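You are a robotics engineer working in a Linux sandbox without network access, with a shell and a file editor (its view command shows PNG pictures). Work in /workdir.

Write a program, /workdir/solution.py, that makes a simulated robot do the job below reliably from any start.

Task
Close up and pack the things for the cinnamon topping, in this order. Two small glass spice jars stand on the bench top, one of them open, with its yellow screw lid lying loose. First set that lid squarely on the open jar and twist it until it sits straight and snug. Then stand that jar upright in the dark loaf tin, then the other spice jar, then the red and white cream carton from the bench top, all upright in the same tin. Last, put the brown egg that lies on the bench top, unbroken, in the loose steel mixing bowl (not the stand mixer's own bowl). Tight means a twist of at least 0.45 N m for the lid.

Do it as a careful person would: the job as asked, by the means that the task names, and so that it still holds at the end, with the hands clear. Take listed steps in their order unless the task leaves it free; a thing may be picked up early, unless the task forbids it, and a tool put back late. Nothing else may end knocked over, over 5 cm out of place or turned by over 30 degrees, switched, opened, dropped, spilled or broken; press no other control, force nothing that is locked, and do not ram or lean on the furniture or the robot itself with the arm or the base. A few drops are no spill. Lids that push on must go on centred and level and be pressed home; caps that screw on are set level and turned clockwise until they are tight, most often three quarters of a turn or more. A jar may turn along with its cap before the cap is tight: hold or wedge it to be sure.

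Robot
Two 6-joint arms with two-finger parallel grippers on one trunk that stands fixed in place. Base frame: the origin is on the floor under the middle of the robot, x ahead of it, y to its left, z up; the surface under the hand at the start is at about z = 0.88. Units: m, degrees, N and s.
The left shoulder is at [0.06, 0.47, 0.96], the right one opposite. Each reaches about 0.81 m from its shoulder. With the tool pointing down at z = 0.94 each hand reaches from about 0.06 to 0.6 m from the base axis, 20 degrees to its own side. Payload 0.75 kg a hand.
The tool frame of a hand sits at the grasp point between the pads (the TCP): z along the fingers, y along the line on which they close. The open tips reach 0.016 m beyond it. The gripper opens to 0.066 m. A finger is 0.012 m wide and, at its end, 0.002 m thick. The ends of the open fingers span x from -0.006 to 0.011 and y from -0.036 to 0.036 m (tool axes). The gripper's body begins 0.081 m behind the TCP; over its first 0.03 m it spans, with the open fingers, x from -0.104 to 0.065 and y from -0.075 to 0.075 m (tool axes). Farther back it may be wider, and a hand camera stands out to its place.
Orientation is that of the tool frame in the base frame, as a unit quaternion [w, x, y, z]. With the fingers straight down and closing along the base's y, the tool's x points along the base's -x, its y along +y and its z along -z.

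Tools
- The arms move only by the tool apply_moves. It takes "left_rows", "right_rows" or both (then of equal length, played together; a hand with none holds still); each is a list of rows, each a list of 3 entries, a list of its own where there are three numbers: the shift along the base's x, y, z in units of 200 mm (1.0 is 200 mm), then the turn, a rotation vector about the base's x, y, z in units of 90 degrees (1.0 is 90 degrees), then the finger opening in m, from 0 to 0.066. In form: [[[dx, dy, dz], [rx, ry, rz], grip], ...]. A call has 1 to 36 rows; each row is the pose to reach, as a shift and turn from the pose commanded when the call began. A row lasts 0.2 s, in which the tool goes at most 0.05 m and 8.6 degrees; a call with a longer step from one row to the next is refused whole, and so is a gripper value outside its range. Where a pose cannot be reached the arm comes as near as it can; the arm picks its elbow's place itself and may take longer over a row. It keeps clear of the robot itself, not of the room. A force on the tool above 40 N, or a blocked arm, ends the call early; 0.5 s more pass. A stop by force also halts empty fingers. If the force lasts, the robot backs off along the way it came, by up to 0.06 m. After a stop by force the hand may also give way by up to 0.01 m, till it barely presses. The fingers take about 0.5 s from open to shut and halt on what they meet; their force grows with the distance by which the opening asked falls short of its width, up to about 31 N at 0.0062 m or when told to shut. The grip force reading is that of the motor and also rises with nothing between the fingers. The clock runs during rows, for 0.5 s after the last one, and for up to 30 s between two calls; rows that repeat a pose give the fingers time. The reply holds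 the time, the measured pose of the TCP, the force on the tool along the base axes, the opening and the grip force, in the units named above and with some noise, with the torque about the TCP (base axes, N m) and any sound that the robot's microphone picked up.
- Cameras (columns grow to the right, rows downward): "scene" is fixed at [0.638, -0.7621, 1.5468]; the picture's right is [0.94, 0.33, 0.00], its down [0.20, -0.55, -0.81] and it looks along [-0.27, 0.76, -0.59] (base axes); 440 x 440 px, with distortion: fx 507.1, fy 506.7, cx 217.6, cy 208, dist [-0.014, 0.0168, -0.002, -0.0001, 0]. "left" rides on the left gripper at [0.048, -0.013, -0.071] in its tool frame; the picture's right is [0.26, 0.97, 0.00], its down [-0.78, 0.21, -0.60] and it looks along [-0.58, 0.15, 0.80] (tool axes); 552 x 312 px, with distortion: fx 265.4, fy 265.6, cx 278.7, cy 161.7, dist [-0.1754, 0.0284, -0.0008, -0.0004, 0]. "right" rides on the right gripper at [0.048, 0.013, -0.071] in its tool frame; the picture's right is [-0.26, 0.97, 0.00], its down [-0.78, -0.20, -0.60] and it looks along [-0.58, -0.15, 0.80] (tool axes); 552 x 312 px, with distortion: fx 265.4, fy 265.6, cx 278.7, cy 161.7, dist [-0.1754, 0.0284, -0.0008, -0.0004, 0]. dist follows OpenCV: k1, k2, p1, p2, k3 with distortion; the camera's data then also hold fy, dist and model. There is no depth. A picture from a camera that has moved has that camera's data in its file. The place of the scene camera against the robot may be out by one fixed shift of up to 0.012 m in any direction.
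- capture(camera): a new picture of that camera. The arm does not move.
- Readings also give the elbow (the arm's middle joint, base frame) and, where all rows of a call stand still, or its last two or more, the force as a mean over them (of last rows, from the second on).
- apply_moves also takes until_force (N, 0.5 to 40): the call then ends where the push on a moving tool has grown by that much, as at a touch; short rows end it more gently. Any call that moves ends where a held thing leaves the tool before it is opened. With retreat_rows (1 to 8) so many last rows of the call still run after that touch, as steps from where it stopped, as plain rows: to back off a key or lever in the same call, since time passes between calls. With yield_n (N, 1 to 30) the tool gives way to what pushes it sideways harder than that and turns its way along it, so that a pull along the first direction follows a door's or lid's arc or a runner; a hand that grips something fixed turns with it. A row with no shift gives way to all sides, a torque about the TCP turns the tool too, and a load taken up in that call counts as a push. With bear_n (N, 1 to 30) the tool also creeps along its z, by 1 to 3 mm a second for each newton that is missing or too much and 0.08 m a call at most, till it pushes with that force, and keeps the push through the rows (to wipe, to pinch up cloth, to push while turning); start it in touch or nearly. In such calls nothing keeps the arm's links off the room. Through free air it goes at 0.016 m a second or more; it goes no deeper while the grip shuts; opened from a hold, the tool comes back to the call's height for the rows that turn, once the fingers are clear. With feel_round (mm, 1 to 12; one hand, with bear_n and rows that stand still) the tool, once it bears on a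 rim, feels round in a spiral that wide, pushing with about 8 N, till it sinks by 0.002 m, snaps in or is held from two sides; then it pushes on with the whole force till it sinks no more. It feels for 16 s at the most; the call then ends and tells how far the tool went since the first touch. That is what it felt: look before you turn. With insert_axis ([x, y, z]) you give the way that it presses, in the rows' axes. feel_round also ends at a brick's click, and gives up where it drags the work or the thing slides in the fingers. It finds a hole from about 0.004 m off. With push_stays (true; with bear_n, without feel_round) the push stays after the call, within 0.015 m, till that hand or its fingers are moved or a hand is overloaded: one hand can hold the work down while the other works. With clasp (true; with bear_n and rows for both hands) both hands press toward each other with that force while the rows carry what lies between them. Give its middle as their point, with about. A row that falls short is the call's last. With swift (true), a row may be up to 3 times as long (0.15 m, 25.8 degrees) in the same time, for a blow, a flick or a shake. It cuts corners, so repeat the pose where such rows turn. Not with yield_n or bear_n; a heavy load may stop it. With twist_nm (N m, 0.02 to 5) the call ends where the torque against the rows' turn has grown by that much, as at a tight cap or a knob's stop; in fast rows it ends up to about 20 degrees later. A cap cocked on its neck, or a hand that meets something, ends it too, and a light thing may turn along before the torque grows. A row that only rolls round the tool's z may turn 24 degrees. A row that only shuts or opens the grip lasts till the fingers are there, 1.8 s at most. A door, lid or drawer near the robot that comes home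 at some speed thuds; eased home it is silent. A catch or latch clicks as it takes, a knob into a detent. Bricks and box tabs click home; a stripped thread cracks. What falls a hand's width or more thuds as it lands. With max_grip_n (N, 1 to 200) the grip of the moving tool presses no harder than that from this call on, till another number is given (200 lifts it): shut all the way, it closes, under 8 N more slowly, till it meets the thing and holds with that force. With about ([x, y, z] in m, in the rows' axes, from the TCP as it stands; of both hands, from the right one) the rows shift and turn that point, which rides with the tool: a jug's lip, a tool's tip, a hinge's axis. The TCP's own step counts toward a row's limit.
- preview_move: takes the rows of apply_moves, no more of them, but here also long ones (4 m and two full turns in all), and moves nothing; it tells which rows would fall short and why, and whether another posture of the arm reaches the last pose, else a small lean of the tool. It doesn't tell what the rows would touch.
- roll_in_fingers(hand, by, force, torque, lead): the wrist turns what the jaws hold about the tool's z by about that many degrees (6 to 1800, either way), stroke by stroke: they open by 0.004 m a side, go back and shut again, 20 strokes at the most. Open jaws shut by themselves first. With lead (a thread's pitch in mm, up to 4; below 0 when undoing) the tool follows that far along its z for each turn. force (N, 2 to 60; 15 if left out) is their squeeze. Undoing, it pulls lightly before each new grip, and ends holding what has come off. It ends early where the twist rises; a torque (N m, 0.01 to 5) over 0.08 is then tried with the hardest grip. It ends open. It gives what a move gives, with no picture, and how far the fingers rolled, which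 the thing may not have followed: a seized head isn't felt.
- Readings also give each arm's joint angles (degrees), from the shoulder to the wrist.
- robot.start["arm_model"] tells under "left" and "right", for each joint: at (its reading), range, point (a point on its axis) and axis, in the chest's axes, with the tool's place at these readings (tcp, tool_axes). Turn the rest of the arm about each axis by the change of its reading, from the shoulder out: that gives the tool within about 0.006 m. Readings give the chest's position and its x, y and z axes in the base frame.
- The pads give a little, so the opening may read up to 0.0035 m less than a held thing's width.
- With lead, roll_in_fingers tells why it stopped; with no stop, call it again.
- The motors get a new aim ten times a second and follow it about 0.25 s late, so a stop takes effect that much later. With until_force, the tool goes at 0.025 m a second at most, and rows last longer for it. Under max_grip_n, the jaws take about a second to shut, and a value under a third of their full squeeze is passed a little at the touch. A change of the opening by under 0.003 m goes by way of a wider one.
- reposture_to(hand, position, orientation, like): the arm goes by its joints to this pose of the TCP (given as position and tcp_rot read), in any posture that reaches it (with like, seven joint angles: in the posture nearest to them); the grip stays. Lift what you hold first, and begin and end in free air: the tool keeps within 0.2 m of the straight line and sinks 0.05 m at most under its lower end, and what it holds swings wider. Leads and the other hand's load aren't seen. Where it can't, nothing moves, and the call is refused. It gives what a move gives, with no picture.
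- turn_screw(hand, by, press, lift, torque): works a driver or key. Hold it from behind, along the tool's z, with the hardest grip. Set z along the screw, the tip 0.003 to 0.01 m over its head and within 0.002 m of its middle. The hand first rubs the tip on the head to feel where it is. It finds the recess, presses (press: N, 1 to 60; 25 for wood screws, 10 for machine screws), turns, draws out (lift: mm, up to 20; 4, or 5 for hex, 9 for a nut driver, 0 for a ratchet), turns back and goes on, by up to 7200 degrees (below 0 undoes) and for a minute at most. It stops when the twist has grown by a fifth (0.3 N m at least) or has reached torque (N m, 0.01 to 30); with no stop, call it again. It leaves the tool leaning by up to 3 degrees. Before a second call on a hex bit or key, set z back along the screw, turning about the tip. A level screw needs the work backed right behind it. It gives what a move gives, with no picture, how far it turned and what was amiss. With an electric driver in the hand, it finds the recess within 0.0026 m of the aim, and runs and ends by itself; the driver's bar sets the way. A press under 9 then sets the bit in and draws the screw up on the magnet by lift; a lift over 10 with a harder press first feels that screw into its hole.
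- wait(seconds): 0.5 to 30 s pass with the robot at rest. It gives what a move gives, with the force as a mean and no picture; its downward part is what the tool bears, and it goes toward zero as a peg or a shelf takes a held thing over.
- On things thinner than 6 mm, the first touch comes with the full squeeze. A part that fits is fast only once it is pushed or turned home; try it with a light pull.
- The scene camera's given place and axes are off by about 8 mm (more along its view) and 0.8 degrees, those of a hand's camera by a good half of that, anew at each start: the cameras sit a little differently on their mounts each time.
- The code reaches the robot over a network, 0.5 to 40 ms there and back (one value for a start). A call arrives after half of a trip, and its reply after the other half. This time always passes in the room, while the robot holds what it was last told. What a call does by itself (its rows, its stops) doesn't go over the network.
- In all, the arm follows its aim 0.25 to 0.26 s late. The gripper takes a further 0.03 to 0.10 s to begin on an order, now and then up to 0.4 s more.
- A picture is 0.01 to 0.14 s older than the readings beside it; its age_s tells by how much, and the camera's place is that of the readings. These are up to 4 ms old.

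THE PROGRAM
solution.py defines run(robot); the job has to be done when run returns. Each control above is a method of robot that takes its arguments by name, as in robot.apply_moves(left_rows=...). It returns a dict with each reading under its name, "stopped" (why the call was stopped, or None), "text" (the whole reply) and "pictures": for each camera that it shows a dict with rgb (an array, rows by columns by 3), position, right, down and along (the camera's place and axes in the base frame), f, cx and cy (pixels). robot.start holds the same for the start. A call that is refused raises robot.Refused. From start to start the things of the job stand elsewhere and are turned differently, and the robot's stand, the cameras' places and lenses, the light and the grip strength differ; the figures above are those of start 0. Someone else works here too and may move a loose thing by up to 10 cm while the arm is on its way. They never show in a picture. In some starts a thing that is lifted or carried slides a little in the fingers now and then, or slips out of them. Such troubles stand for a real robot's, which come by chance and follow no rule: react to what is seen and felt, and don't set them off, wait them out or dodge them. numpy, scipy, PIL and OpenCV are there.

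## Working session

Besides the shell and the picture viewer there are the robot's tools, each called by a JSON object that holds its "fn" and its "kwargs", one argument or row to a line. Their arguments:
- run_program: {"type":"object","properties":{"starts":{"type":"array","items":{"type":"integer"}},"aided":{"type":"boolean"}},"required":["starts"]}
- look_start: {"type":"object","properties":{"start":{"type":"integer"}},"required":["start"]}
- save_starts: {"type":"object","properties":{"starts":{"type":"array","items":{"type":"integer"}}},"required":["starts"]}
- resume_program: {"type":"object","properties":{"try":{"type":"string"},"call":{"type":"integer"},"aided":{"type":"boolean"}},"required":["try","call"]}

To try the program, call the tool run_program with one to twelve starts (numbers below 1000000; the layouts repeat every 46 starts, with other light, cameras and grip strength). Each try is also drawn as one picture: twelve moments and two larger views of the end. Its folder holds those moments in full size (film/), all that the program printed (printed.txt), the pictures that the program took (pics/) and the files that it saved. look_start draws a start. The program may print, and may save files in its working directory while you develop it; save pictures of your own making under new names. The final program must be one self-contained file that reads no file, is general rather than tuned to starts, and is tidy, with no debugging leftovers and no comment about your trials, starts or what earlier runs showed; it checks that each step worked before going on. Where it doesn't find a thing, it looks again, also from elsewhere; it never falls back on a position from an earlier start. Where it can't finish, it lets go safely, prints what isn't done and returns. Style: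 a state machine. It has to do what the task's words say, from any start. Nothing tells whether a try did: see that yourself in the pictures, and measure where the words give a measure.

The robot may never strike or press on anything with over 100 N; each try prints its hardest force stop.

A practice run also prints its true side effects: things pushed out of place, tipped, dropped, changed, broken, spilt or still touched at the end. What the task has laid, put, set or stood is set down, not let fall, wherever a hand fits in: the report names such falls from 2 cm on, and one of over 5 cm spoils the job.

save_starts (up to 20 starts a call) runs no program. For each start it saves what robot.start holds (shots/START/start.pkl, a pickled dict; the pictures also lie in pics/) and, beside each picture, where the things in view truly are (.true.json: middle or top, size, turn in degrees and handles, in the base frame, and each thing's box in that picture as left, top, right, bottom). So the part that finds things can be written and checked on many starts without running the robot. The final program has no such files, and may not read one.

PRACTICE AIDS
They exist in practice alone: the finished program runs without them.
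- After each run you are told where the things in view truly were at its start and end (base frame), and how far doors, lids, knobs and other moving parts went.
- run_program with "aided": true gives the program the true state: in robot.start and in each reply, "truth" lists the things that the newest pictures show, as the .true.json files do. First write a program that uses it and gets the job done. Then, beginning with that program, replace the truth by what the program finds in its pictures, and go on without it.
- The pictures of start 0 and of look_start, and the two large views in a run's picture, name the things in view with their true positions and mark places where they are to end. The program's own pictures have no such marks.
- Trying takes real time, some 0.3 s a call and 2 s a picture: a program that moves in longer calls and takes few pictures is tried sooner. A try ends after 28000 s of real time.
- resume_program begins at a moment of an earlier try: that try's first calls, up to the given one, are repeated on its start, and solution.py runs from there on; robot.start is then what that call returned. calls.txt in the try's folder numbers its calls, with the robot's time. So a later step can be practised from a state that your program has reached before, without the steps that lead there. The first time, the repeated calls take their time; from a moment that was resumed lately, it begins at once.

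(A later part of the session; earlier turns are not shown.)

```bash
cd /workdir && cat src/p5_hand.py src/p6_plan.py
```

```text
# ---------------------------------------------------------------------------------------------
# Moving a hand
# ---------------------------------------------------------------------------------------------

class Setback(Exception):
    """A step did not work as planned."""


class Hand:
    """One arm. Its soft joints sag under their own weight and stick within a dead band of their
    command, so every command leads the wanted angles by just that much."""

    COMPLIANCE = np.radians([0.0, 3.3, 1.55, 0.0, 0.0, 0.0])
    FRICTION = np.radians([0.13, 0.36, 0.18, 0.10, 0.17, 0.15])

    def __init__(self, robot, name, readings):
        self.robot, self.name, self.readings = robot, name, readings
        self.arm = Arm(name, robot.start)
        self.grip, self.load, self.grasp = OPEN, None, None
        self.aim = self.read_angles() - self.give(self.read_angles())[0]

    def read_angles(self):
        return np.radians(self.readings[self.name + "_joint angles"])[Arm.JOINTS]

    def angles(self):
        return self.arm.inverse(self.pose(), self.read_angles(), strict=False)

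    def pose(self):
        return self.arm.correction(self.read_angles()) @ read_tool(self.readings, self.name)

    def width(self):
        return self.readings[self.name + "_width"]

    def look(self):
        picture = self.robot.capture(camera=self.name)["pictures"][self.name]
        return View(picture, self.arm, self.read_angles(), self.width())

    def give(self, angles):
        """The sag and the dead band of each joint."""
        tool, axes, points = self.arm.chain(angles)
        weight_centre = 0.21 * points[2] + 0.36 * points[4] + 0.43 * apply(tool, [0.0, 0.0, -0.1])
        sag = self.COMPLIANCE * (axes * np.cross(UP, weight_centre - points)).sum(1)
        return sag, self.FRICTION + 0.45 * np.abs(sag)

    def play(self, aims, **options):
        """Command these joint angles one after another. Returns why the hand stopped, if it did."""
        poses = [self.arm.forward(self.aim)]
        for aim in aims:
            poses += between(poses[-1], self.arm.forward(aim), 0.045, 8.0)
        for first in range(0, len(poses) - 1, 36):
            steps = [difference(pose, poses[first]) for pose in poses[first + 1:first + 37]]
            rows = [[list(shift / 0.2), list(rotation / (np.pi / 2)), self.grip] for shift, rotation in steps]
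            self.readings.update(self.robot.apply_moves(**{self.name + "_rows": rows}, **options))
            if self.readings["stopped"]:
                self.aim = self.read_angles()
                return self.readings["stopped"]
        self.aim = aims[-1]
        return None

    def follow(self, path, free=True, **options):
        """Run along a path of true joint angles that begins at the present ones."""
        path = path - self.arm.errors[:6]
        sag, band = self.give(path[0])
        lead, aims = np.clip((self.aim - path[0] + sag) / band, -1, 1), []
        for before, angles in zip(path, path[1:]):
            sag, band = self.give(angles)
            lead = np.clip(lead + (angles - before) / np.radians(0.05), -1, 1)
            aims.append(angles - sag + band * lead)
        stop = self.play(aims + aims[-1:] * 2, **options)
        if free and not stop:
            self.aim = self.aim + self.angles() - self.arm.errors[:6] - path[-1]
        return stop

    def relax(self):
        """Take the command back to where the arm stands, so that it pushes on nothing."""
        angles = self.angles() - self.arm.errors[:6]
        self.play([angles - self.give(angles)[0]])

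    def joint_path(self, goals, step=0.03, step_degrees=6.0, start=None):
        """Joint angles along straight lines through the goals; None if the arm cannot follow them."""
        path = [self.angles() if start is None else start]
        pose = self.arm.forward(path[0])
        for goal in goals:
            for pose in between(pose, goal, step, step_degrees):
                angles = self.arm.inverse(pose, path[-1])
                if angles is None or np.abs(angles - path[-1])[3:].max() > 0.7:
                    return None
                path.append(angles)

    def move(self, *goals, step=0.03, step_degrees=6.0, **options):
        path = self.joint_path(goals, step, step_degrees)
        if path is None:
            raise Setback(f"the {self.name} arm cannot reach a pose")
        self.run(path, **options)

    def run(self, path, **options):
        if self.follow(path, **options):
            raise Setback(f"the {self.name} arm was stopped: {self.readings['stopped']}")

    def settle(self, goal, tolerance=0.001, tries=4):
        """Correct the pose until it is within the tolerance."""
        for _ in range(tries):
            shift, rotation = difference(goal, self.pose())
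            if norm(shift) < tolerance and norm(rotation) < 10 * tolerance:
                break
            self.move(goal)

    def set_grip(self, opening, **options):
        self.grip = opening
        return self.play([self.aim] * 2, **options)


# ---------------------------------------------------------------------------------------------
# Room for the hand
# ---------------------------------------------------------------------------------------------

def finger_spheres(opening):
    """The fingers as rows of (x, y, z, radius) in the tool frame."""
    spheres = []
    for z in (0.013, 0.004, -0.006, -0.018, -0.032, -0.048, -0.068):
        radius, low, high = (np.interp(-z, [-0.016, 0.045, 0.085], values) for values in
                             ([0.002, 0.010, 0.016], [-0.006, -0.019, -0.030], [0.008, 0.026, 0.026]))
        spheres += [(x, side * (opening / 2 + radius), z, radius)
                    for x in (low + radius, high - radius) for side in (-1, 1)]
    return np.array(spheres)


BODY_SPHERES = np.array([(x, y, -0.095, 0.015) for x in (-0.011, 0.011) for y in np.linspace(-0.061, 0.061, 6)]
                        + [(x, y, -0.104, 0.015) for x in (-0.04, -0.066, -0.092) for y in (-0.012, 0.012)]
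                        + [(0.052, y, -0.075, 0.016) for y in (-0.012, 0.012)]
                        + [(0.04, 0.0, -0.105, 0.026), (-0.09, 0.0, -0.135, 0.032)]
                        + [(0.0, 0.0, z, 0.042) for z in (-0.135, -0.175, -0.215)])


def gripper_spheres(opening):
    return np.concatenate([finger_spheres(opening), BODY_SPHERES])


def carried(poses, spheres):
    """The centres of the spheres at each of the poses."""
    return spheres[:, :3] @ np.swapaxes(poses[..., :3, :3], -1, -2) + poses[..., None, :3, 3]


def penalty(gap, wanted):
    return np.where(gap < 0.002, np.inf, 10 * ramp(gap, wanted, 0.0) ** 3)


def strain(arm, tools):
    """The cost of holding the tool at each of the poses, and the joint angles there."""
    angles, spare = arm.postures(tools)
    leeway, bend = np.degrees(arm.leeway(angles)), np.degrees(angles[..., 4])
    cost = (3 * ramp(spare, 0.11, 0.005) ** 2 + 2 * ramp(leeway, 15, 0) ** 2 + 2 * ramp(bend, 28, 10) ** 2
            + 0.2 * (angles[..., 3] / 1.6) ** 2 + 0.2 * (angles[..., 5] / 1.6) ** 2)
    return np.where((spare > 0.008) & (leeway > 2) & (bend > 10), cost, np.inf), angles


class Room:
    """What is known of the bench and of the things on it."""

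    LEDGE = 0.045

    def __init__(self):
        self.things, self.bench, self.edge = {}, BENCH, 0.25

    def others(self, *names):
        return [thing for name, thing in self.things.items() if name not in names]

    def within(self, name):
        """The names of a thing and of what is in it."""
        return [name] + [other for other, thing in self.things.items() if self.things[name].holds(thing)]

    def above_bench(self, points):
        """How far points are from the bench, and from the robot's ledge that lies before and below it."""
        height = points[..., 2] - self.bench
        beside = np.hypot(np.maximum(self.edge - points[..., 0], 0.0), np.maximum(height, 0.0))
        return np.minimum(np.where(beside > 0, beside, height), height + self.LEDGE)

    def gaps(self, poses, spheres, skip=(), bench=True):
        """For each obstacle, how near the spheres come to it at each of the poses."""
        centres = carried(poses, spheres)
        distances = [thing.distance(centres) for thing in self.others(*skip)]
        distances.append(self.above_bench(centres) if bench else np.ones(centres.shape[:-1]))
        return np.array([(distance - spheres[:, 3]).min(-1) for distance in distances])

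    def crowding(self, pose_sets, spheres, skip=(), bench=True, wanted=0.02):
        """The cost of nearness to obstacles, for each series of poses that runs through the sets."""
        return penalty(np.min([self.gaps(poses, spheres, skip, bench) for poses in pose_sets], 0), wanted).sum(0)

    def exposure(self, tools):
        """The cost of taking the hand's body low over the bench, or far back, where other gear stands."""
        centres = carried(tools, BODY_SPHERES)
        low = (centres[..., 2] - BODY_SPHERES[:, 3]).min(-1) - self.bench
        back = (centres[..., 0] + BODY_SPHERES[:, 3]).max(-1) - np.maximum(self.edge + 0.26, tools[..., 0, 3] + 0.04)
        return 2 * ramp(low, 0.05, 0.02) + 3 * ramp(back, 0.0, 0.08)


# ---------------------------------------------------------------------------------------------
# Planning grasps and ways
# ---------------------------------------------------------------------------------------------

class Grip:
    """The ways to hold a thing, each a tool pose in its frame with a cost, and the fingers' settings."""

    def __init__(self, options, width, widths, force=200.0, stand_off=0.075):
        self.poses, self.costs = (np.array(column) for column in zip(*options))
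        self.width, self.widths, self.force, self.stand_off = width, widths, force, stand_off
        self.before, self.after = min(width + 0.022, OPEN), min(width + 0.013, OPEN)

    def fits(self, width):
        return self.widths[0] <= width <= self.widths[1]


def side_grasps(heights, headings, leans):
    return [(make_pose(height * UP, tool_axes(heading, lean, roll)), 25 * (height - heights[0]) + (lean / 50) ** 2)
            for height in heights for heading in headings for lean in leans for roll in (0, 180)
            if lean or not roll]


def egg_grasps():
    return [(make_pose([-0.003, 0.0, 0.0255 - 0.00005 * lean], tool_axes(side + skew, lean, roll)),
             (skew / 22) ** 2 + (lean / 25) ** 2)
            for side in (0, 180) for skew in range(-60, 61, 10) for lean in (0, 12, 24, 36, 48) for roll in (0, 180)]


def rim_grasps():
    return [(make_pose(0.089 * toward(place) + 0.088 * UP,
                       tool_axes(place + 180, slope, roll) @ turn([0.0, np.radians(lean), 0.0])),
             ((slope - 14) / 10) ** 2 + (lean / 35) ** 2)
            for place in AROUND for slope in (14, 20, 26) for roll in (-90, 90) for lean in range(-45, 46, 15)]


AROUND = range(0, 360, 15)
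FLOOR, SEAT = 0.004, 0.089
HOLD_HEIGHT, HOLD_BACK = 0.042, 0.06
TIN_SLOTS = {"open jar": -0.072, "other jar": -0.006, "carton": 0.066}
JAR_GRIP = Grip(side_grasps((0.055, 0.068), AROUND, (0, 15, 30, 45, 60)), 0.041, (0.026, 0.046))
GRIPS = {OPEN_JAR: JAR_GRIP, JAR: JAR_GRIP,
         LID: Grip(side_grasps((0.022,), AROUND, (0,)), 0.0375, (0.03, 0.042), stand_off=0.06),
         CARTON: Grip(side_grasps((0.078, 0.092, 0.105), range(0, 360, 90), (0, 15, 30, 45, 60)), 0.054, (0.046, 0.062)),
         EGG: Grip(egg_grasps(), 0.043, (0.032, 0.058), force=10.0, stand_off=0.07),
         BOWL: Grip(rim_grasps(), 0.008, (0.0, 0.02), force=12.0, stand_off=0.05)}


class Transfer:
    """A hand, its grasp in the thing's frame, the pose that the thing is to get, and the tool's way there."""

    def __init__(self, cost, hand, grasp, goal=None, way=None):
        self.cost, self.hand, self.grasp, self.goal, self.way = cost, hand, grasp, goal, way


def at_level(pose, level):
    return shifted(pose, (level - pose[2, 3]) * UP)


def pick_costs(room, hand, name):
    """The cost of each way for the hand to pick the thing."""
    thing = room.things[name]
    grip = GRIPS[thing.shape]
    tools = thing.pose @ grip.poses
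    costs = grip.costs + strain(hand.arm, tools)[0] + 0.3 * strain(hand.arm, backed(tools, grip.stand_off))[0]
    costs[tools[:, 2, 2] > -0.45] = np.inf
    near = np.isfinite(costs)
    way_in = [backed(tools[near], share * grip.stand_off) for share in (0.0, 0.3, 0.6, 1.0)]
    own_gap = (thing.distance(carried(way_in[0], BODY_SPHERES)) - BODY_SPHERES[:, 3]).min(-1)
    costs[near] += (room.crowding(way_in, gripper_spheres(grip.before), [name]) + penalty(own_gap, 0.02)
                    + room.exposure(way_in[0]))
    return costs


def place_costs(room, hand, name, tools):
    """The cost of letting go at each of the poses, many of which may be alike, and the joint angles there."""
    _, first, inverse = np.unique(np.round(tools, 4).reshape(len(tools), 16) + 0.0, True, True, axis=0)
    tools = tools[first]
    costs, angles = strain(hand.arm, tools)
    costs += 0.5 * strain(hand.arm, shifted(tools, 0.02 * UP))[0]
    near = np.isfinite(costs)
    way_out = [shifted(tools[near], rise * UP) for rise in (0.0, 0.025)]
    spheres = gripper_spheres(GRIPS[room.things[name].shape].after)
    costs[near] += room.crowding(way_out, spheres, [name]) + room.exposure(way_out[0])
    return costs[inverse.ravel()], angles[inverse.ravel()]


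def loaded_spheres(shape, grasp):
    """The gripper and the thing that it holds."""
    load = np.c_[apply(np.linalg.inv(grasp), shape.skin[:, :3]), shape.skin[:, 3]]
    return np.concatenate([gripper_spheres(GRIPS[shape].width), load])


def carrying_way(room, hand, name, grasp, start, end, angles):
    """The lowest way, straight or round a corner, from over the start to over the end; None if there is none."""
    shape = room.things[name].shape
    spheres = loaded_spheres(shape, grasp)
    middle = make_pose(end[:3, 3], turn(difference(end, start)[1] / 2) @ start[:3, :3])
    corners = [[], [shifted(middle, [start[0, 3] - end[0, 3], 0, 0])], [shifted(middle, [0, start[1, 3] - end[1, 3], 0])]]
    for rise in (0.0,) if shape.hollow else (0.016, 0.034, 0.06, 0.086, 0.1, 0.12, 0.155, 0.19):
        level = max(start[2, 3], end[2, 3] + rise, start[2, 3] + rise - (room.things[name].foot() - room.bench))
        for corner in corners:
            way = [at_level(pose, level) for pose in (start, *corner, end)]
            across = np.array([pose for leg in zip(way, way[1:]) for pose in between(*leg, 0.015, 8.0)])
            if room.gaps(across, spheres, room.within(name), not shape.hollow).min() > 0.011:
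                return way if hand.joint_path([*way, end], start=angles) is not None else None
    return None


def plan_transfer(room, hands, name, goals, goal_costs, grasp=None):
    """The cheapest way to get the thing to one of the goals, by any grasp or by the one it is held in."""
    thing, plans = room.things[name], []
    for hand in hands:
        grasps = GRIPS[thing.shape].poses if grasp is None else grasp[None]
        picks = pick_costs(room, hand, name) if grasp is None else np.zeros(1)
        used, aimed = np.nonzero(np.isfinite(picks[:, None] + goal_costs))
        if not len(used):
            continue
        starts, ends = thing.pose @ grasps[used], goals[aimed] @ grasps[used]
        before, (places, after) = hand.arm.postures(starts)[0], place_costs(room, hand, name, ends)
        costs = (picks[used] + goal_costs[aimed] + places + 0.4 * (after - before)[:, 5] ** 2
                 + 8 * norm(ends[:, :3, 3] - starts[:, :3, 3]))
        tries = collections.Counter()
        for k in np.argsort(costs)[:np.isfinite(costs).sum()][:2000]:
            place = tuple(goals[aimed[k], :3, 3])
            if tries[place] < 8:
                way = carrying_way(room, hand, name, grasps[used[k]], starts[k], ends[k], before[k])
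                tries[place] += 8 if way else 1
                if way:
                    cost = costs[k] + 40 * (way[-1][2, 3] - ends[k, 2, 3])
                    plans.append(Transfer(cost, hand, grasps[used[k]], goals[aimed[k]], way))
    return min(plans, key=lambda plan: plan.cost, default=None)


def standing_goals(room, name, places, costs, yaw=0.0, count=4, skip=()):
    """Upright poses of the thing, turned in every way, at the cheapest of the places where it has room."""
    skin = room.things[name].shape.skin
    goals = make_pose(np.asarray(places)[:, None], np.array([yawed(yaw + step) for step in AROUND]))
    costs = np.asarray(costs)[:, None] + room.crowding([goals], skin[skin[:, 2] > 0.012], [name, *skip], False)
    best = np.argsort(costs.min(1))[:count]
    return goals[best].reshape(-1, 4, 4), costs[best].ravel()


def tin_goals(room, name):
    """Places in the tin. They are filled from the end that lies to the right and far from the robot."""
    tin = room.things["tin"].pose
    along = tin[:3, 0] * np.sign(tin[:3, 0] @ [-0.5, 1.0, 0.0])
    steps = np.arange(-0.078, 0.079, 0.006)
    costs = np.minimum(np.abs(steps - TIN_SLOTS[name]), 0.04) * 150
    return standing_goals(room, name, tin[:3, 3] + steps[:, None] * along + FLOOR * UP, costs, bearing(along))


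def hold_options(room, holder, places):
    """For each place of the open jar, the cheapest level grasp from off the bench's edge, and its cost."""
    axes = np.array([tool_axes(heading, 90) for heading in range(-50, -9, 5)])
    tools = make_pose(places[:, None] + HOLD_HEIGHT * UP, axes)
    way_in = [backed(tools, distance) for distance in (0.0, 0.03, HOLD_BACK)]
    costs = (strain(holder.arm, tools.reshape(-1, 4, 4))[0].reshape(len(places), -1)
             + room.crowding(way_in, gripper_spheres(OPEN), ["open jar", "lid"]))
    return tools[np.arange(len(places)), costs.argmin(1)], costs.min(1)


def capping_costs(room, holder, turner, places):
    """How well the jar can be held and its lid be turned at each of the places."""
    spare = turner.arm.postures(make_pose(places + 0.125 * UP, tool_axes(0, 0)))[1]
    return (hold_options(room, holder, places)[1] + np.where(spare > 0.01, 8 * ramp(spare, 0.1, 0.01) ** 2, np.inf)
            + 6 * ramp(places[:, 0] - room.edge, 0.04, 0.02))


def capping_goals(room, holder, turner):
    places = np.array([[room.edge + depth, y, room.bench] for depth in (0.036, 0.044) for y in np.arange(-0.3, 0.05, 0.015)])
    lid_distance = norm(places - room.things["lid"].pose[:3, 3])
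    costs = capping_costs(room, holder, turner, places) + 6 * ramp(lid_distance, 0.11, 0.05) ** 2
    return standing_goals(room, "open jar", places, costs, count=6)


def bench_goals(room, name):
    """Free places on the front of the bench."""
    places = np.array([[room.edge + depth, y, room.bench] for depth in (0.05, 0.08, 0.11) for y in np.arange(-0.36, 0.37, 0.03)])
    return standing_goals(room, name, places, 5 * norm(places - room.things[name].middle()), count=6)


def bowl_goals(room, places, costs):
    """The bowl slid to those of the places where it has room."""
    bowl = room.things["bowl"]
    goals = make_pose(places, bowl.pose[:3, :3])
    return goals, costs + room.crowding([goals], bowl.shape.skin, room.within("bowl"), False)


def plan_egg_release(room, hand, egg_in_tool, bowl):
    """The cheapest tool pose at which the egg is at the bottom of the bowl, or nearly: (pose, drop, cost)."""
    heading = bearing(bowl.pose[:3, 3] - hand.arm.shoulder)
    axes = np.array([tool_axes(heading + side, lean, roll) for side in (-15, 0, 15) for lean in range(0, 49, 3)
                     for roll in (-165, -150, -20, 0, 20, 150, 165)])
    spots = np.array([(nearer, drop) for nearer in (0.0, 0.008, 0.016) for drop in (0.0, 0.005, 0.01, 0.015, 0.03)])
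    middles = bowl.pose[:3, 3] - spots[:, :1] * toward(heading) + (FLOOR + 0.0215 + spots[:, 1:]) * UP
    tools = make_pose(middles[:, None] - axes @ egg_in_tool, axes).reshape(-1, 4, 4)
    drops = np.repeat(spots[:, 1], len(axes))
    costs = strain(hand.arm, tools)[0] + 400 * drops
    near, spheres = np.isfinite(costs), gripper_spheres(GRIPS[EGG].after)
    costs[near] += penalty((bowl.distance(carried(tools[near], spheres)) - spheres[:, 3]).min(-1), 0.012)
    best = costs.argmin()
    return tools[best], drops[best], costs[best]


def viewpoints(room, hand, target):
    """Up to three poses, from different sides, at which the hand's camera has a target in plain view."""
    poses, heading = [], bearing(target - hand.arm.shoulder)
    for side in (-45, 0, 45):
        tools = np.array([make_pose(at_level(make_pose(target), room.bench + 0.33)[:3, 3]
                                    - 0.3 * np.tan(np.radians(lean + 21)) * toward(heading + side),
                                    tool_axes(heading + side, lean)) @ make_pose(-hand.arm.mount[:3, 3])
                          for lean in (-10, 0, 10, 20, 30)])
        costs = strain(hand.arm, tools)[0] + np.arange(5) * 0.5 + np.where(tools[:, 0, 3] < 0.17, np.inf, 0.0)
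        if np.isfinite(costs.min()):
            poses.append(tools[costs.argmin()])
    return poses


def plan_swing(room, hand, goal, spheres, other_hand, skip=()):
    """A path of joint angles to a pose: the arm rises from its shoulder, swings across and sinks again."""
    def lifted(angles, height):
        while angles[1] > hand.arm.limits[1, 0] + 0.05:
            if (carried(hand.arm.forward(angles), spheres)[:, 2] - spheres[:, 3]).min() > room.bench + height:
                break
            angles = angles - [0.0, 0.02, 0.0, 0.0, 0.0, 0.0]
        return angles

    def leg(one, other):
        return np.linspace(one, other, int(np.abs((other - one) * [2, 2, 2, 1, 1, 1]).max() / 0.12) + 2)

    start, (end, spare) = hand.angles(), hand.arm.postures(goal)
    if spare < Arm.SLACK or hand.arm.leeway(end) < 0:
        return None
    other_body = carried(other_hand.pose(), BODY_SPHERES)
    for height in (0.125, 0.16, 0.2, 0.25):
        across = leg(lifted(start, height), lifted(end, height))
        tools = np.array([hand.arm.forward(angles) for angles in across])
        gaps = room.gaps(tools, spheres, skip)
        apart = norm(carried(tools, spheres)[:, :, None] - other_body) - spheres[:, 3:] - BODY_SPHERES[:, 3]
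        if min(gaps.min(), apart.min()) > 0.02 and gaps[-1].min() > 0.07:
            return np.concatenate([leg(start, across[0]), across[1:], leg(across[-1], end)[1:]])
    return None
```

```bash
cd /workdir && cat src/p7_scout.py src/p8_job.py
```

```text
# ---------------------------------------------------------------------------------------------
# Keeping track of the things
# ---------------------------------------------------------------------------------------------

SHAPES = {"tin": TIN, "bowl": BOWL, "carton": CARTON, "other jar": JAR, "lid": LID, "open jar": OPEN_JAR, "egg": EGG}
PARK = {name: make_pose([0.27, side * 0.38, 1.17], tool_axes(-side * 50, 25)) for name, side in zip(HANDS, (1, -1))}

# Poses (x, y, z, heading, lean, roll) that show the whole bench and work every joint.
TOUR = {"left": [(0.20, 0.51, 1.18, 5, 30, 75), (0.26, 0.37, 1.17, -20, 30, 85), (0.27, 0.29, 1.16, -70, -5, 0),
                 (0.21, 0.30, 1.14, -55, 35, -50), (0.34, 0.31, 1.29, -70, 40, -80), (0.45, 0.14, 1.21, -50, 35, -45),
                 (0.27, 0.18, 1.20, -30, 35, 0), (0.20, 0.07, 1.24, -50, 40, 0), (0.21, 0.07, 1.17, -50, 20, 0),
                 (0.18, 0.02, 1.10, -15, 20, -45), (0.24, 0.08, 1.18, 10, 20, 0)],
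        "right": [(0.18, -0.24, 1.25, 25, 35, 80), (0.50, -0.24, 1.16, -20, 30, 35), (0.47, -0.25, 1.17, 50, 25, 85),
                  (0.47, -0.20, 1.25, 5, 40, 0), (0.43, -0.12, 1.19, 10, 35, 0), (0.42, -0.14, 1.11, -25, 5, 0),
                  (0.22, -0.05, 1.16, 10, 25, 15), (0.30, -0.18, 1.14, -15, -15, -30),
                  (0.29, -0.19, 1.13, 10, 25, -65), (0.42, -0.19, 1.18, 60, 10, -40), (0.30, -0.19, 1.24, 35, 15, 0)]}


def rests(shape):
    """The ways in which a thing may come to rest on the bench."""
    if shape in (JAR, OPEN_JAR, CARTON):
        return [np.eye(4), make_pose([0.0, 0.0, shape.points[:, 0].max()], turn([0.0, np.pi / 2, 0.0]))]
    return [np.eye(4)]


class Scout:
    """Moves the hands through free air and keeps the picture of the room up to date."""

    SEEN = 0.4

    def __init__(self, robot):
        self.readings = dict(robot.start)
        self.hands = [Hand(robot, name, self.readings) for name in HANDS]
        self.room = Room()
        self.things = self.room.things

    def other(self, hand):
        return self.hands[1 - self.hands.index(hand)]

    def free_hands(self):
        return [hand for hand in self.hands if not hand.load]

    def swing(self, hand, goal):
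        """Take a hand to a pose, after getting the other one out of the way if it is free."""
        if goal is not PARK[hand.name] and not self.other(hand).load:
            self.park(self.other(hand))
        spheres = loaded_spheres(self.things[hand.load].shape, hand.grasp) if hand.load else gripper_spheres(OPEN)
        path = plan_swing(self.room, hand, goal, spheres, self.other(hand), [hand.load])
        if path is None:
            raise Setback(f"the {hand.name} hand has no free way")
        hand.run(path)

    def park(self, hand):
        if norm(difference(PARK[hand.name], hand.pose())[0]) > 0.02:
            self.swing(hand, PARK[hand.name])

    def look_from(self, poses_of):
        """Pictures by each free hand from the poses that the given function lists for it."""
        views = []
        for hand in self.free_hands():
            for pose in poses_of(hand):
                try:
                    self.swing(hand, pose)
                    views.append(hand.look())
                except Setback:
                    break
            self.park(hand)
        return views

    def tour(self):
        return self.look_from(lambda hand: [make_pose(row[:3], tool_axes(*row[3:])) for row in TOUR[hand.name]])

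    def in_view(self, name, views):
        thing, others = self.things[name], self.room.others(name)
        points = apply(thing.pose, thing.shape.skin[:, :3])
        return any(norm(thing.middle() - view.position) < 0.55
                   and view.shows(view.project(points), view.hidden(thing, others)).mean() > 0.6 for view in views)

    def sight(self, name, views):
        """Fit a thing anew about its last place. Returns whether it is seen there."""
        thing = self.things[name]
        degrees = 10.0 if thing.shape.symmetry or not thing.upright() else 0.0
        seen = fit(thing, views, bench_moves(0.012, degrees), self.room.others(name))
        if seen.score > self.SEEN:
            self.things[name] = seen
        return seen.score > self.SEEN

    def find(self, name, views, nearby=True):
        """Look for a thing in the views, near its last place or all over the bench. Returns whether it is found."""
        known = self.things.get(name)
        shape = known.shape if known else SHAPES[name]
        plan = Plan(views, self.room.bench, *((known.middle()[:2], (0.26, 0.26)) if nearby else ()))
        found = [plan.find(shape, self.room.others(name), rest, 0.005) for rest in rests(shape)]
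        best = max(filter(None, found), key=lambda thing: thing.score, default=None)
        if best and best.score > self.SEEN:
            self.things[name] = best
        return self.things.get(name) is not known

    def search(self, name):
        """Find a thing that is not where it was, from other sides and then from all over."""
        target = self.things[name].middle()
        views = self.look_from(lambda hand: viewpoints(self.room, hand, target))
        if not (self.sight(name, views) or self.find(name, views) or self.find(name, views + self.tour(), False)):
            raise Setback(f"the {name} cannot be found")

    def track(self, views, *needed):
        """Bring all that the views show up to date, and search for needed things that they do not show."""
        for name in list(self.things):
            if name not in [hand.load for hand in self.hands] and (name in needed or self.in_view(name, views)):
                if not (self.sight(name, views) or self.find(name, views)) and name in needed:
                    self.search(name)

    def track_load(self, hand, views):
        """See how the held thing sits in the fingers, in which it may have slid or turned."""
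        tool, thing = hand.pose(), self.things[hand.load]
        thing.pose = tool @ np.linalg.inv(hand.grasp)
        x, y, z = tool[:3, :3].T
        still = np.zeros(3)
        moves = np.array([np.r_[0.006 * x, still], np.r_[0.002 * y, still], np.r_[0.008 * z, still],
                          np.r_[still, 0.12 * y]])
        starts = [Thing(thing.shape, shifted(thing.pose, -slide * UP)) for slide in (0.0, 0.012, 0.024, 0.036)]
        fits = [fit(start, views, moves, self.room.others(hand.load), (1.0, 0.5, 0.2, 0.08)) for start in starts]
        best = max(fits, key=lambda seen: seen.score)
        if best.score > self.SEEN:
            self.things[hand.load], hand.grasp = best, np.linalg.inv(best.pose) @ tool


# ---------------------------------------------------------------------------------------------
# The job as a state machine: each state returns the next one
# ---------------------------------------------------------------------------------------------

Errand = collections.namedtuple("Errand", "name goals destination")


class Job(Scout):
    PATIENCE = 14
    SNUG, TIGHT, FIRM = 0.4, 0.55, 0.66

    def __init__(self, robot):
        super().__init__(robot)
        self.refusal = robot.Refused
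        self.holder, self.turner = self.hands
        self.tight, self.bowl_home = False, None
        self.errand = self.transfer = self.hand = None
        self.attempts = collections.Counter()

    def run(self):
        state = self.survey
        while state:
            try:
                state = state()
            except (Setback, self.refusal) as trouble:
                print(f"Setback in {state.__name__}: {trouble}")
                self.attempts["recovery"] += 1
                if state == self.give_up:
                    break
                state = self.recover if self.attempts["recovery"] <= self.PATIENCE else self.give_up
        print("Not done: " + "; ".join(self.steps_left()) if self.steps_left() else "The job is done.")

    def is_in(self, name, vessel):
        return name in self.things and vessel in self.things and self.things[vessel].holds(self.things[name])

    def packed(self, name):
        return self.is_in(name, "tin") and self.things[name].upright()

    def lid_on_jar(self):
        offset = apply(np.linalg.inv(self.things["open jar"].pose), self.things["lid"].pose[:3, 3])
        return norm(offset[:2]) < 0.01 and offset[2] > 0.07

    def steps_left(self):
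        return ([] if self.tight else ["screw the lid on tight"]) + [
            f"stand the {name} in the tin" for name in TIN_SLOTS if not self.packed(name)
        ] + ([] if self.is_in("egg", "bowl") else ["put the egg in the bowl"])

    # ----- States: looking and deciding -----

    def survey(self):
        """Calibrate the arms, then find the bench and everything on it."""
        views = self.tour()
        if calibrate([hand.arm for hand in self.hands], views) < 150:
            raise Setback("too little is seen to calibrate the arms")
        self.things.clear()
        for name in SHAPES:
            self.find(name, views, nearby=False)
        missing = [name for name in SHAPES if name not in self.things]
        if missing:
            raise Setback("not seen: " + ", ".join(missing))
        self.room.bench = np.median([thing.foot() for thing in self.things.values()])
        for name, thing in self.things.items():
            thing.pose = shifted(thing.pose, (self.room.bench - thing.foot()) * UP)
        self.room.edge = Plan(views, self.room.bench).front_edge()
        return self.choose

    def review(self):
        """Stand back and see how things stand after a step."""
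        views = [self.hand.look()] + self.look_from(lambda hand: [PARK[hand.name]])
        self.track(views, self.errand.name)
        return self.choose

    def choose(self):
        """Take up the first step that is still open."""
        if not self.tight:
            return self.choose_capping()
        for name in TIN_SLOTS:
            if not self.packed(name):
                return self.begin(Errand(name, lambda: tin_goals(self.room, name), "tin"))
        if not self.is_in("egg", "bowl"):
            return self.choose_egg()
        if self.bowl_home is not None and norm(self.things["bowl"].pose[:3, 3] - self.bowl_home) > 0.04:
            return self.begin(Errand("bowl", self.bowl_back_goals, None))
        return None

    def choose_capping(self):
        jar = self.things["open jar"]
        if not jar.upright() or capping_costs(self.room, self.holder, self.turner, jar.pose[None, :3, 3])[0] > 14:
            return self.begin(Errand("open jar", lambda: capping_goals(self.room, self.holder, self.turner), None))
        if not self.lid_on_jar():
            return self.begin(Errand("lid", self.neck_goals, "open jar"))
        return self.hold_jar

    def choose_egg(self):
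        if plan_egg_release(self.room, self.turner, 0.006 * UP, self.things["bowl"])[2] > 10:
            self.bowl_home = self.things["bowl"].pose[:3, 3].copy()
            return self.begin(Errand("bowl", self.bowl_near_goals, None))
        return self.begin(Errand("egg", None, "bowl"))

    def begin(self, errand):
        """Plan how to pick a thing so that it can be brought to its goal."""
        self.errand = errand
        self.attempts[errand.name] += 1
        if self.attempts[errand.name] > 8:
            return self.give_up
        if errand.goals:
            self.transfer = plan_transfer(self.room, self.hands, errand.name, *errand.goals())
        else:
            costs = pick_costs(self.room, self.turner, errand.name)
            self.transfer = Transfer(costs.min(), self.turner, GRIPS[EGG].poses[costs.argmin()])
        if not self.transfer or np.isinf(self.transfer.cost):
            self.errand = Errand(errand.name, lambda: bench_goals(self.room, errand.name), None)
            self.transfer = plan_transfer(self.room, self.hands, errand.name, *self.errand.goals())
        if not self.transfer:
            raise Setback(f"there is no way to move the {errand.name}")
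        self.hand = self.transfer.hand
        return self.pick

    def neck_goals(self):
        neck = apply(self.things["open jar"].pose, SEAT * UP)
        return standing_goals(self.room, "lid", [neck], [0.0], skip=["open jar"])

    def bowl_near_goals(self):
        place, shoulder = self.things["bowl"].pose[:3, 3], self.turner.arm.shoulder
        places = np.array([place + step * toward(bearing(shoulder - place) + side)
                           for step in np.arange(0.015, 0.16, 0.01) for side in (-25, 0, 25)])
        too_far = np.maximum(norm((places - shoulder)[:, :2]) - 0.655, 0.0)
        return bowl_goals(self.room, places, 400 * too_far + 40 * norm(places - place))

    def bowl_back_goals(self):
        place = self.things["bowl"].pose[:3, 3]
        left_over = np.array([0.0, 0.01, 0.02, 0.03])
        return bowl_goals(self.room, self.bowl_home + left_over[:, None] * unit(place - self.bowl_home), 100 * left_over)

    # ----- States: moving a thing -----

    def close_on(self, hand, name, tool, grip, stand_off):
        """Go in along the fingers to a grasp and shut them."""
        hand.settle(backed(tool, stand_off), 0.002, 2)
        hand.move(tool, step=0.012)
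        if norm(difference(tool, hand.pose())[0]) > 0.007:
            hand.move(backed(tool, stand_off))
            raise Setback(f"the fingers met something on the way to the {name}")
        hand.settle(tool, 0.0015, 3)
        hand.set_grip(0.0, max_grip_n=grip.force)
        thing, tool = self.things[name], hand.pose()
        if not grip.fits(hand.width()):
            hand.set_grip(grip.before)
            hand.move(backed(tool, stand_off))
            raise Setback(f"the fingers missed the {name}")
        if not thing.shape.hollow:
            thing.pose = shifted(thing.pose, tool[:3, 1] * ((tool[:3, 3] - thing.middle()) @ tool[:3, 1]))
        hand.load, hand.grasp = name, np.linalg.inv(thing.pose) @ tool

    def pick(self):
        hand, name, grasp = self.hand, self.errand.name, self.transfer.grasp
        grip, planned = GRIPS[self.things[name].shape], self.things[name].middle()
        hand.grip = grip.before
        self.swing(hand, backed(self.things[name].pose @ grasp, grip.stand_off))
        if not self.sight(name, [hand.look()]):
            self.search(name)
            return self.choose
        if norm(self.things[name].middle() - planned) > 0.012:
            return self.choose
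        self.close_on(hand, name, self.things[name].pose @ grasp, grip, grip.stand_off)
        if name == "bowl":
            return self.slide
        hand.move(self.transfer.way[0] if self.transfer.way else shifted(hand.pose(), 0.015 * UP), step=0.015)
        return self.carry if self.errand.goals else self.carry_egg

    def check_load(self):
        hand = self.hand
        if not GRIPS[self.things[hand.load].shape].fits(hand.width()):
            raise Setback(f"the {hand.load} has left the fingers")
        views = [hand.look(), self.other(hand).look()]
        self.track_load(hand, views)
        self.track(views, self.errand.destination)

    def carry(self):
        """Bring the held thing over its goal, which is planned anew from each look."""
        hand = self.hand
        for _ in range(5):
            self.check_load()
            self.transfer = plan_transfer(self.room, [hand], hand.load, *self.errand.goals(), hand.grasp)
            if not self.transfer:
                raise Setback(f"there is no way to bring the {hand.load} to its place")
            shift, rotation = difference(self.transfer.way[-1], hand.pose())
            if norm(shift) < 0.015 and norm(rotation) < 0.3:
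                return self.set_down
            hand.move(*self.transfer.way, step=0.02)
        raise Setback(f"the {hand.load} does not come to rest over its place")

    def lower(self, end, limit):
        """Lower the held thing until it is borne, but no more than the limit past the expected pose."""
        hand, near = self.hand, shifted(end, 0.016 * UP)
        hand.move(near, step=0.012)
        if hand.pose()[2, 3] > near[2, 3] + 0.006:
            return False
        hand.settle(near, 0.001 if hand.load == "lid" else 0.002, 4)
        for depth in np.arange(min(limit, 0.003), limit + 0.001, 0.005):
            hand.move(shifted(end, -depth * UP), step=0.006, free=False)
            if hand.pose()[2, 3] > end[2, 3] - depth + 0.005:
                break
        return True

    def let_go(self, hand):
        thing = self.things[hand.load]
        hand.relax()
        hand.load = None
        hand.set_grip(max(GRIPS[thing.shape].after, min(hand.width() + 0.012, OPEN)), max_grip_n=200.0)

    def withdraw(self, hand):
        """Take the open fingers off the thing, straight up as far as the arm reaches."""
        tool = hand.pose()
        for goal in (shifted(tool, 0.075 * UP), backed(shifted(tool, 0.045 * UP), 0.035), backed(tool, 0.07)):
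            if hand.joint_path([goal]) is not None:
                hand.move(goal, step=0.015)
                break

    def set_down(self):
        hand, name, above = self.hand, self.errand.name, self.transfer.way[-1]
        hand.settle(above, 0.002, 2)
        if not self.lower(self.transfer.goal @ hand.grasp, 0.02):
            hand.move(above)
            raise Setback(f"the {name} met something on the way down")
        self.let_go(hand)
        self.things[name].pose = self.transfer.goal
        self.withdraw(hand)
        return self.review

    def slide(self):
        """Slide the bowl along the bench by its rim."""
        hand = self.hand
        end = at_level(self.transfer.goal @ hand.grasp, hand.pose()[2, 3])
        hand.move(end, step=0.008)
        shift = difference(self.transfer.goal, self.things["bowl"].pose)[0]
        for name in self.room.within("bowl"):
            self.things[name].pose = shifted(self.things[name].pose, shift)
        self.let_go(hand)
        hand.move(backed(hand.pose(), 0.05), step=0.015)
        return self.review

    def carry_egg(self):
        """Bring the egg over the bowl, look again, and put it on the bottom."""
        hand = self.hand
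        for over in (False, True):
            self.check_load()
            egg_in_tool = apply(np.linalg.inv(hand.grasp), EGG.middle)
            end, drop, cost = plan_egg_release(self.room, hand, egg_in_tool, self.things["bowl"])
            if np.isinf(cost):
                raise Setback("the bowl is out of reach")
            angles = hand.arm.postures(end)[0]
            self.swing(hand, hand.arm.forward(angles - [0.0, 0.04 if over else 0.2, 0.0, 0.0, 0.0, 0.0]))
        if not self.lower(end, 0.0 if drop else 0.003):
            raise Setback("the hand met the bowl")
        self.let_go(hand)
        self.things["egg"].pose = make_pose(self.things["bowl"].pose[:3, 3] + FLOOR * UP)
        self.swing(hand, hand.arm.forward(angles - [0.0, 0.2, 0.0, 0.0, 0.0, 0.0]))
        return self.review

    # ----- States: screwing the lid on -----

    def hold_jar(self):
        """Grip the jar from the side, so that it cannot turn with its lid."""
        hand = self.hand = self.holder
        self.attempts["hold"] += 1
        if self.attempts["hold"] > 6:
            return self.give_up
        hand.grip = OPEN
        for _ in range(2):
            tool = hold_options(self.room, hand, self.things["open jar"].pose[None, :3, 3])[0][0]
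            if norm(difference(backed(tool, HOLD_BACK), hand.pose())[0]) > 0.015:
                self.swing(hand, backed(tool, HOLD_BACK))
                views = [hand.look(), self.turner.look()]
                if not (self.sight("open jar", views) and self.sight("lid", views)):
                    raise Setback("the jar with its lid is not where it was")
        self.close_on(hand, "open jar", tool, JAR_GRIP, HOLD_BACK)
        hand.relax()
        return self.tighten

    def torque(self):
        return self.readings[self.turner.name + "_wrist_torque"][2]

    def spin(self, degrees, step, **options):
        """Turn the last joint of the turning hand; clockwise from above is positive."""
        hand, angles = self.turner, np.linspace(0.0, np.radians(degrees), int(abs(degrees) / step) + 1)[1:]
        return hand.play([hand.aim + [0.0, 0.0, 0.0, 0.0, 0.0, angle] for angle in angles], **options)

    def twist(self):
        """Turn the gripped lid as far as the wrist goes. Returns whether it came to sit snug."""
        while self.turner.read_angles()[5] < np.radians(115):
            if self.spin(45, 3, twist_nm=self.SNUG) or self.torque() > self.SNUG:
                return True
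        return False

    def tighten(self):
        hand, grip = self.turner, GRIPS[LID]
        hand.grip = grip.before
        axes = np.array([tool_axes(heading, 0) for heading in AROUND])
        for _ in range(4):
            tools = make_pose(self.things["lid"].pose[:3, 3] + 0.017 * UP, axes)
            first = np.abs(hand.arm.postures(tools)[0][:, 5] + np.radians(145)).argmin()
            self.swing(hand, backed(tools[first], 0.04))
            if not self.sight("lid", [hand.look(), self.holder.look()]):
                raise Setback("the lid is not seen on the jar")
            tool = make_pose(self.things["lid"].pose[:3, 3] + 0.017 * UP, axes[first])
            self.close_on(hand, "lid", tool, grip, 0.04)
            hand.move(shifted(hand.pose(), -0.008 * UP), free=False)
            snug, peak = self.twist(), 0.0
            for _ in range(10 if snug else 0):
                self.spin(2.5, 2.5)
                peak = max(peak, self.torque())
                if peak > self.FIRM:
                    break
            self.let_go(hand)
            self.withdraw(hand)
            if peak > self.TIGHT:
                return self.release_jar
        raise Setback("the lid does not get tight")

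    def release_jar(self):
        self.tight = True
        del self.things["lid"]
        self.things["open jar"].shape = JAR
        self.park(self.turner)
        self.let_go(self.holder)
        self.holder.set_grip(OPEN)
        self.holder.move(backed(self.holder.pose(), HOLD_BACK), step=0.015)
        self.hand, self.errand = self.holder, Errand("open jar", None, None)
        return self.review

    # ----- States: after a setback -----

    def recover(self):
        return self.give_up

    def give_up(self):
        return None


def run(robot):
    Job(robot).run()
```

```bash
cd /workdir && cat dev/b.sh dev/rec.py dev/spy.py dev/lib.py dev/show.py; ls runs | tail -5
```

```text
#!/bin/bash
# b.sh: build the program with recorder and spy;  b.sh final: without
cd /workdir
if [ "$1" = final ]; then cat src/p[1-9]*.py > solution.py; else cat src/p[1-9]*.py dev/rec.py dev/spy.py $1 > solution.py; fi
python3 -c "import solution" && python3 -m pyflakes solution.py 2>/dev/null | head


# ======== development recorder (not part of the final program) ========
import pickle as _pickle, builtins as _b, traceback as _tb, sys as _sys
class _Rec:
    def __init__(s,robot):
        s._r=robot; s.start=robot.start; s.Refused=robot.Refused; s.calls=[]; s.truth=robot.start.get('truth'); s.t=0; s.notes=[]
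    def __getattr__(s,n):
        f=getattr(s._r,n)
        def g(**kw):
            r=f(**kw); s.truth=r.get('truth',s.truth); s.t=r.get('time',s.t)
            fr=_sys._getframe(1); st=[]
            while fr and len(st)<7: st.append(fr.f_code.co_name); fr=fr.f_back
            c=dict(r); c['pictures']={k:{**p,'rgb':cv2.imencode('.png',np.asarray(p['rgb']))[1]} for k,p in r.get('pictures',{}).items()}
            s.calls.append((n,kw,c,st)); return r
        return g
_run=run; _F=None; REC=None
def log(*a):
    _b.print(f'[{len(REC.calls)} {REC.t:.0f}s]',*a,file=_F,flush=True)
def run(robot):
    global _F,REC
    np.set_printoptions(precision=4,suppress=True,linewidth=200)
    REC=_Rec(robot); _F=open('out.txt','w')
    try: _run(REC)
    except Exception:
        log(_tb.format_exc()); raise
    finally:
        _F.close(); _pickle.dump(dict(start=dict(robot.start),calls=REC.calls,notes=REC.notes),open('log.pkl','wb'))


# ======== development spy (not part of the final program) ========
import time as _time
_NAMES={id(v):k for k,v in list(globals().items()) if isinstance(v,Shape)}
def _snap(job): return {n:(_NAMES[id(t.shape)],t.pose.copy(),float(t.score)) for n,t in job.things.items()}
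def _fmt(t): return f"{t.pose[:3,3].round(4)} tilt{np.degrees(np.arccos(np.clip(t.pose[2,2],-1,1))):.0f} s{t.score:.2f}"
_last=[None]; _fit=fit
def fit(*a,**k):
    _last[0]=_fit(*a,**k); return _last[0]
_look=Hand.look
def _lk(self):
    v=_look(self); v.call=len(REC.calls); _truth(); return v
Hand.look=_lk
_TR={}
def _truth():
    for t in REC.truth or []:
        if 'centre' not in t or t['name'] not in ('lid','spice jar','single cream carton','egg','loaf tin','steel mixing bowl'): continue
        c=np.array(t['centre']+[t.get('tilt',0)/1000]); L=_TR.setdefault(t['name']+str(t['size'][0]),[])
        if not L or min(norm(c-o) for o in L)>.0025:
            if len(REC.calls)>50: log('      truth',t['name'],t['centre'],t.get('yaw'),t.get('tilt'))
            L.append(c)
def _wrap(cls,n,after=None,before=None):
    f=getattr(cls,n)
    def g(self,*a,**k):
        b=before(self,*a,**k) if before else None
        r=f(self,*a,**k)
        if after: after(self,r,b,*a,**k)
        return r
    g.__name__=n; setattr(cls,n,g)
def _note(job,kind,name,views,thing):
    REC.notes.append(dict(kind=kind,name=name,call=len(REC.calls),views=[v.call for v in views],shape=_NAMES[id(thing.shape)],pose=thing.pose.copy(),score=float(thing.score),things=_snap(job),bench=job.room.bench,edge=job.room.edge,errors={h.name:h.arm.errors for h in job.hands}))
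def _state(n):
    def b(self):
        log('==',n,self.errand.name if self.errand else '',f'real {_time.time()-_T0:.0f}s')
        if n=='pick':
            t=self.transfer; a=self.things[self.errand.name].pose@t.grasp
            log('   plan',t.hand.name,f'cost {t.cost:.1f} lean {np.degrees(np.arccos(-a[2,2])):.0f} h {t.grasp[2,3]:.3f} q',np.degrees(t.hand.arm.postures(a)[0]).round(0),'goal',None if t.goal is None else t.goal[:3,3])
        if n=='choose' and 'survey' not in _TR:
            _TR['survey']=[]; log('   bench',self.room.bench,'edge',self.room.edge)
    _wrap(Job,n,before=b)
_T0=_time.time()
for _n in [n for n,f in vars(Job).items() if n in 'survey review choose pick carry set_down slide carry_egg hold_jar tighten release_jar recover give_up final_check'.split()+globals().get('_MORE',[])]: _state(_n)
def _sight(self,r,b,name,views,*a,**k):
    s=_last[0]; log('   sight',name,[v.call for v in views][-6:],'d',((s.pose-b)[:3,3]*1000).round(1),_fmt(s),'' if r else 'NOT SEEN'); _note(self,'sight',name,views,s)
_wrap(Scout,'sight',_sight,lambda self,name,*a,**k:self.things[name].pose.copy())
def _find(self,r,b,name,views,*a,**k):
    log('   find',name,len(views),_fmt(self.things[name]) if r else 'NOT FOUND')
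    if r: _note(self,'find',name,views,self.things[name])
_wrap(Scout,'find',_find)
def _load(self,r,b,hand,views):
    d=np.linalg.inv(hand.grasp); o=np.linalg.inv(b); t=self.things[hand.load]
    log('   load',hand.load,[v.call for v in views],'w',hand.width(),'slid(tool)',((apply(d,t.shape.middle)-apply(o,t.shape.middle))*1000).round(1),np.degrees(difference(d,o)[1]).round(1),_fmt(t),'KEPT' if hand.grasp is b else ''); _note(self,'load',hand.load,views,t)
_wrap(Scout,'track_load',_load,lambda self,hand,views:hand.grasp)
def _run_(self,r,b,path,**k):
    d=difference(self.pose(),self.arm.forward(path[-1])); rd=self.readings; n=self.name
    if len(REC.calls)>50: log('     ',n[0],self.pose()[:3,3].round(4),'err',(d[0]*1000).round(1),f'{np.degrees(norm(d[1])):.1f}','F',np.array(rd[n+'_wrist_force']).round(0),'w',self.width(),'' if k.get('free',True) else 'press',r or '')
_wrap(Hand,'follow',_run_)
_wrap(Hand,'set_grip',lambda self,r,b,o,**k:log('      grip',self.name[0],o,'w',self.width(),self.readings[self.name+'_grasp_force'],self.pose()[:3,3].round(4),r or ''))
_wrap(Job,'spin',lambda self,r,b,*a,**k:log('      spin',a,'q5',np.degrees(self.turner.read_angles()[5]).round(1),self.turner.pose()[:3,3].round(4),'Tz',self.torque(),self.readings['left_wrist_torque'][2],'w',self.turner.width(),(r or '')[:40]))
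_print=print
def print(*a): log('!!',*a); _print(*a)
import glob,pickle,sys,os,time
_src=''.join(open(f).read() for f in sorted(glob.glob('/workdir/src/p[0-9]*.py')))
open('/workdir/dev/_all.py','w').write(_src)
from _all import *
from montage import mont
np.set_printoptions(precision=2,suppress=True,linewidth=200)
def load_old(run):
    D=pickle.load(open(f'/workdir/runs/{run}/log.pkl','rb')); arms={h:Arm(h,D['start']) for h in HANDS}
    V=[View(e['pic'],arms[e['cam']],np.radians(e['read'][e['cam']+'_joint angles'])[Arm.JOINTS],e['read'][e['cam']+'_width']) for e in D['log']]
    return D,arms,V
def load(run,calib=True,nsurvey=22):
    """returns D, arms, views (each with .call, .stack, .truth), things"""
    D=pickle.load(open(f'/workdir/runs/{run}/log.pkl','rb')); arms={h:Arm(h,D['start']) for h in HANDS}
    rd=dict(D['start']); V=[]; D['scene']=[]
    for k,(n,kw,r,st) in enumerate(D['calls']):
        if n=='capture':
            h=kw['camera']; p=dict(r['pictures'][h]); p['rgb']=cv2.imdecode(p['rgb'],1)
            if h=='scene': D['scene'].append(p); continue
            v=View(p,arms[h],np.radians(rd[h+'_joint angles'])[Arm.JOINTS],rd[h+'_width']); v.call=k+1; v.stack=st; v.truth=r.get('truth'); V.append(v)
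        elif 'time' in r: rd.update(r)
    if calib:
        f=f'/workdir/dev/cache/{run}.pkl'; os.makedirs('/workdir/dev/cache',exist_ok=True)
        if calib=='new' or not os.path.exists(f):
            calibrate(list(arms.values()),V[:nsurvey]); pickle.dump({h:a.errors for h,a in arms.items()},open(f,'wb'))
        for h,e in pickle.load(open(f,'rb')).items(): arms[h].errors=e
        for v in V: v.update(); v.fingers=v.finger_mask(4)
    return D,arms,V
def true_things(D):
    T={}
    for tr in [D['start'].get('truth')]+[c[2].get('truth') for c in D['calls'][:47]]:
        for t in tr or []:
            c=np.array(t.get('centre',t.get('top'))); n=t['name']
            if n=='lid': n='lid' if c[2]<.9 else 'jarlid' if c[2]<1 else 'cap'
            n={'single cream carton':'carton','loaf tin':'tin','tin':'x','steel mixing bowl':'bowl'}.get(n,n)
            T.setdefault(n+(f'{c[1]:.3f}' if n=='spice jar' else ''),(c,t.get('yaw'),t))
    for k in [k for k in T if k.startswith('spice')]:
        v=T.pop(k); T['jar2' if norm(v[0][:2]-T['jarlid'][0][:2])<.01 else 'jar1']=v
    return T
def bgr(v): return np.ascontiguousarray(v.rgb[:,:,::-1])
def draw(im,v,P,col=(0,255,0),s=1):
    for u in v.project(P):
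        if abs(u).max()<2000: cv2.circle(im,tuple(np.round(((u+.5)*s-.5)*8).astype(int)),4 if s==1 else 8,col,-1,cv2.LINE_AA,3)
def label(im,t): cv2.putText(im,str(t),(4,14),0,0.5,(0,255,0),1); return im
SURV=sorted(os.path.basename(p) for p in glob.glob('/workdir/runs/007_*'))
SH=dict(lid=LID,jar1=OPEN_JAR,jar2=JAR,carton=CARTON,egg=EGG,tin=TIN,bowl=BOWL)
def truth_things(D,off=(0,0,0)):
    T=true_things(D)
    return {n:Thing(s,make_pose(np.r_[T[n][0][:2],.88]+off,turn(UP*np.radians(T[n][1] if s.symmetry else 0)))) for n,s in SH.items() if n in T}
def crop(v,th,others=(),size=200,margin=1.25,dots=True):
    px=v.project(apply(th.pose,th.shape.points)); c=(px.min(0)+px.max(0))/2; r=max((px.max(0)-px.min(0)).max()/2*margin,12); s=size/2/r
    M=np.array([[s,0,size/2-c[0]*s],[0,s,size/2-c[1]*s]]); im=cv2.warpAffine((255*(bgr(v)/255)**.7).astype(np.uint8),M,(size,size),flags=cv2.INTER_CUBIC)
    if dots:
        for part,P,p,n in contour(v,th,v.hidden(th,others)):
            for u in p@M[:,:2].T+M[:,2]: cv2.circle(im,tuple(np.round(u*8).astype(int)),7,(0,255,0),-1,cv2.LINE_AA,3)
    return im
import sys,pickle,cv2,numpy as np
from montage import mont
run=sys.argv[1]; D=pickle.load(open(f'/workdir/runs/{run}/log.pkl','rb')); cols=int(sys.argv[2]); ims=[]
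P={k+1:c for k,c in enumerate(D['calls']) if c[0]=='capture'}
if len(sys.argv)==3: print([(k,c[1]['camera'][0]) for k,c in P.items()]); sys.exit()
ks=[]
for a in sys.argv[3:]:
    if '-' in a: lo,hi=map(int,a.split('-')); ks+=[k for k in P if lo<=k<=hi]
    else: ks.append(int(a))
for k in ks:
    c=P[k]; im=np.ascontiguousarray(cv2.imdecode(list(c[2]['pictures'].values())[0]['rgb'],1)[:,:,::-1]); cv2.putText(im,f"{k} {c[1]['camera'][0]} {'/'.join(c[3][1:3])}",(4,14),0,.5,(0,255,0),1); ims.append(im)
m=mont(ims,cols); s=min(1,1660/m.shape[1]); cv2.imwrite('m1.png',cv2.resize(m,None,fx=s,fy=s,interpolation=cv2.INTER_AREA))
012_start7
013_start0
014_start0
015_start0
016_start0
```

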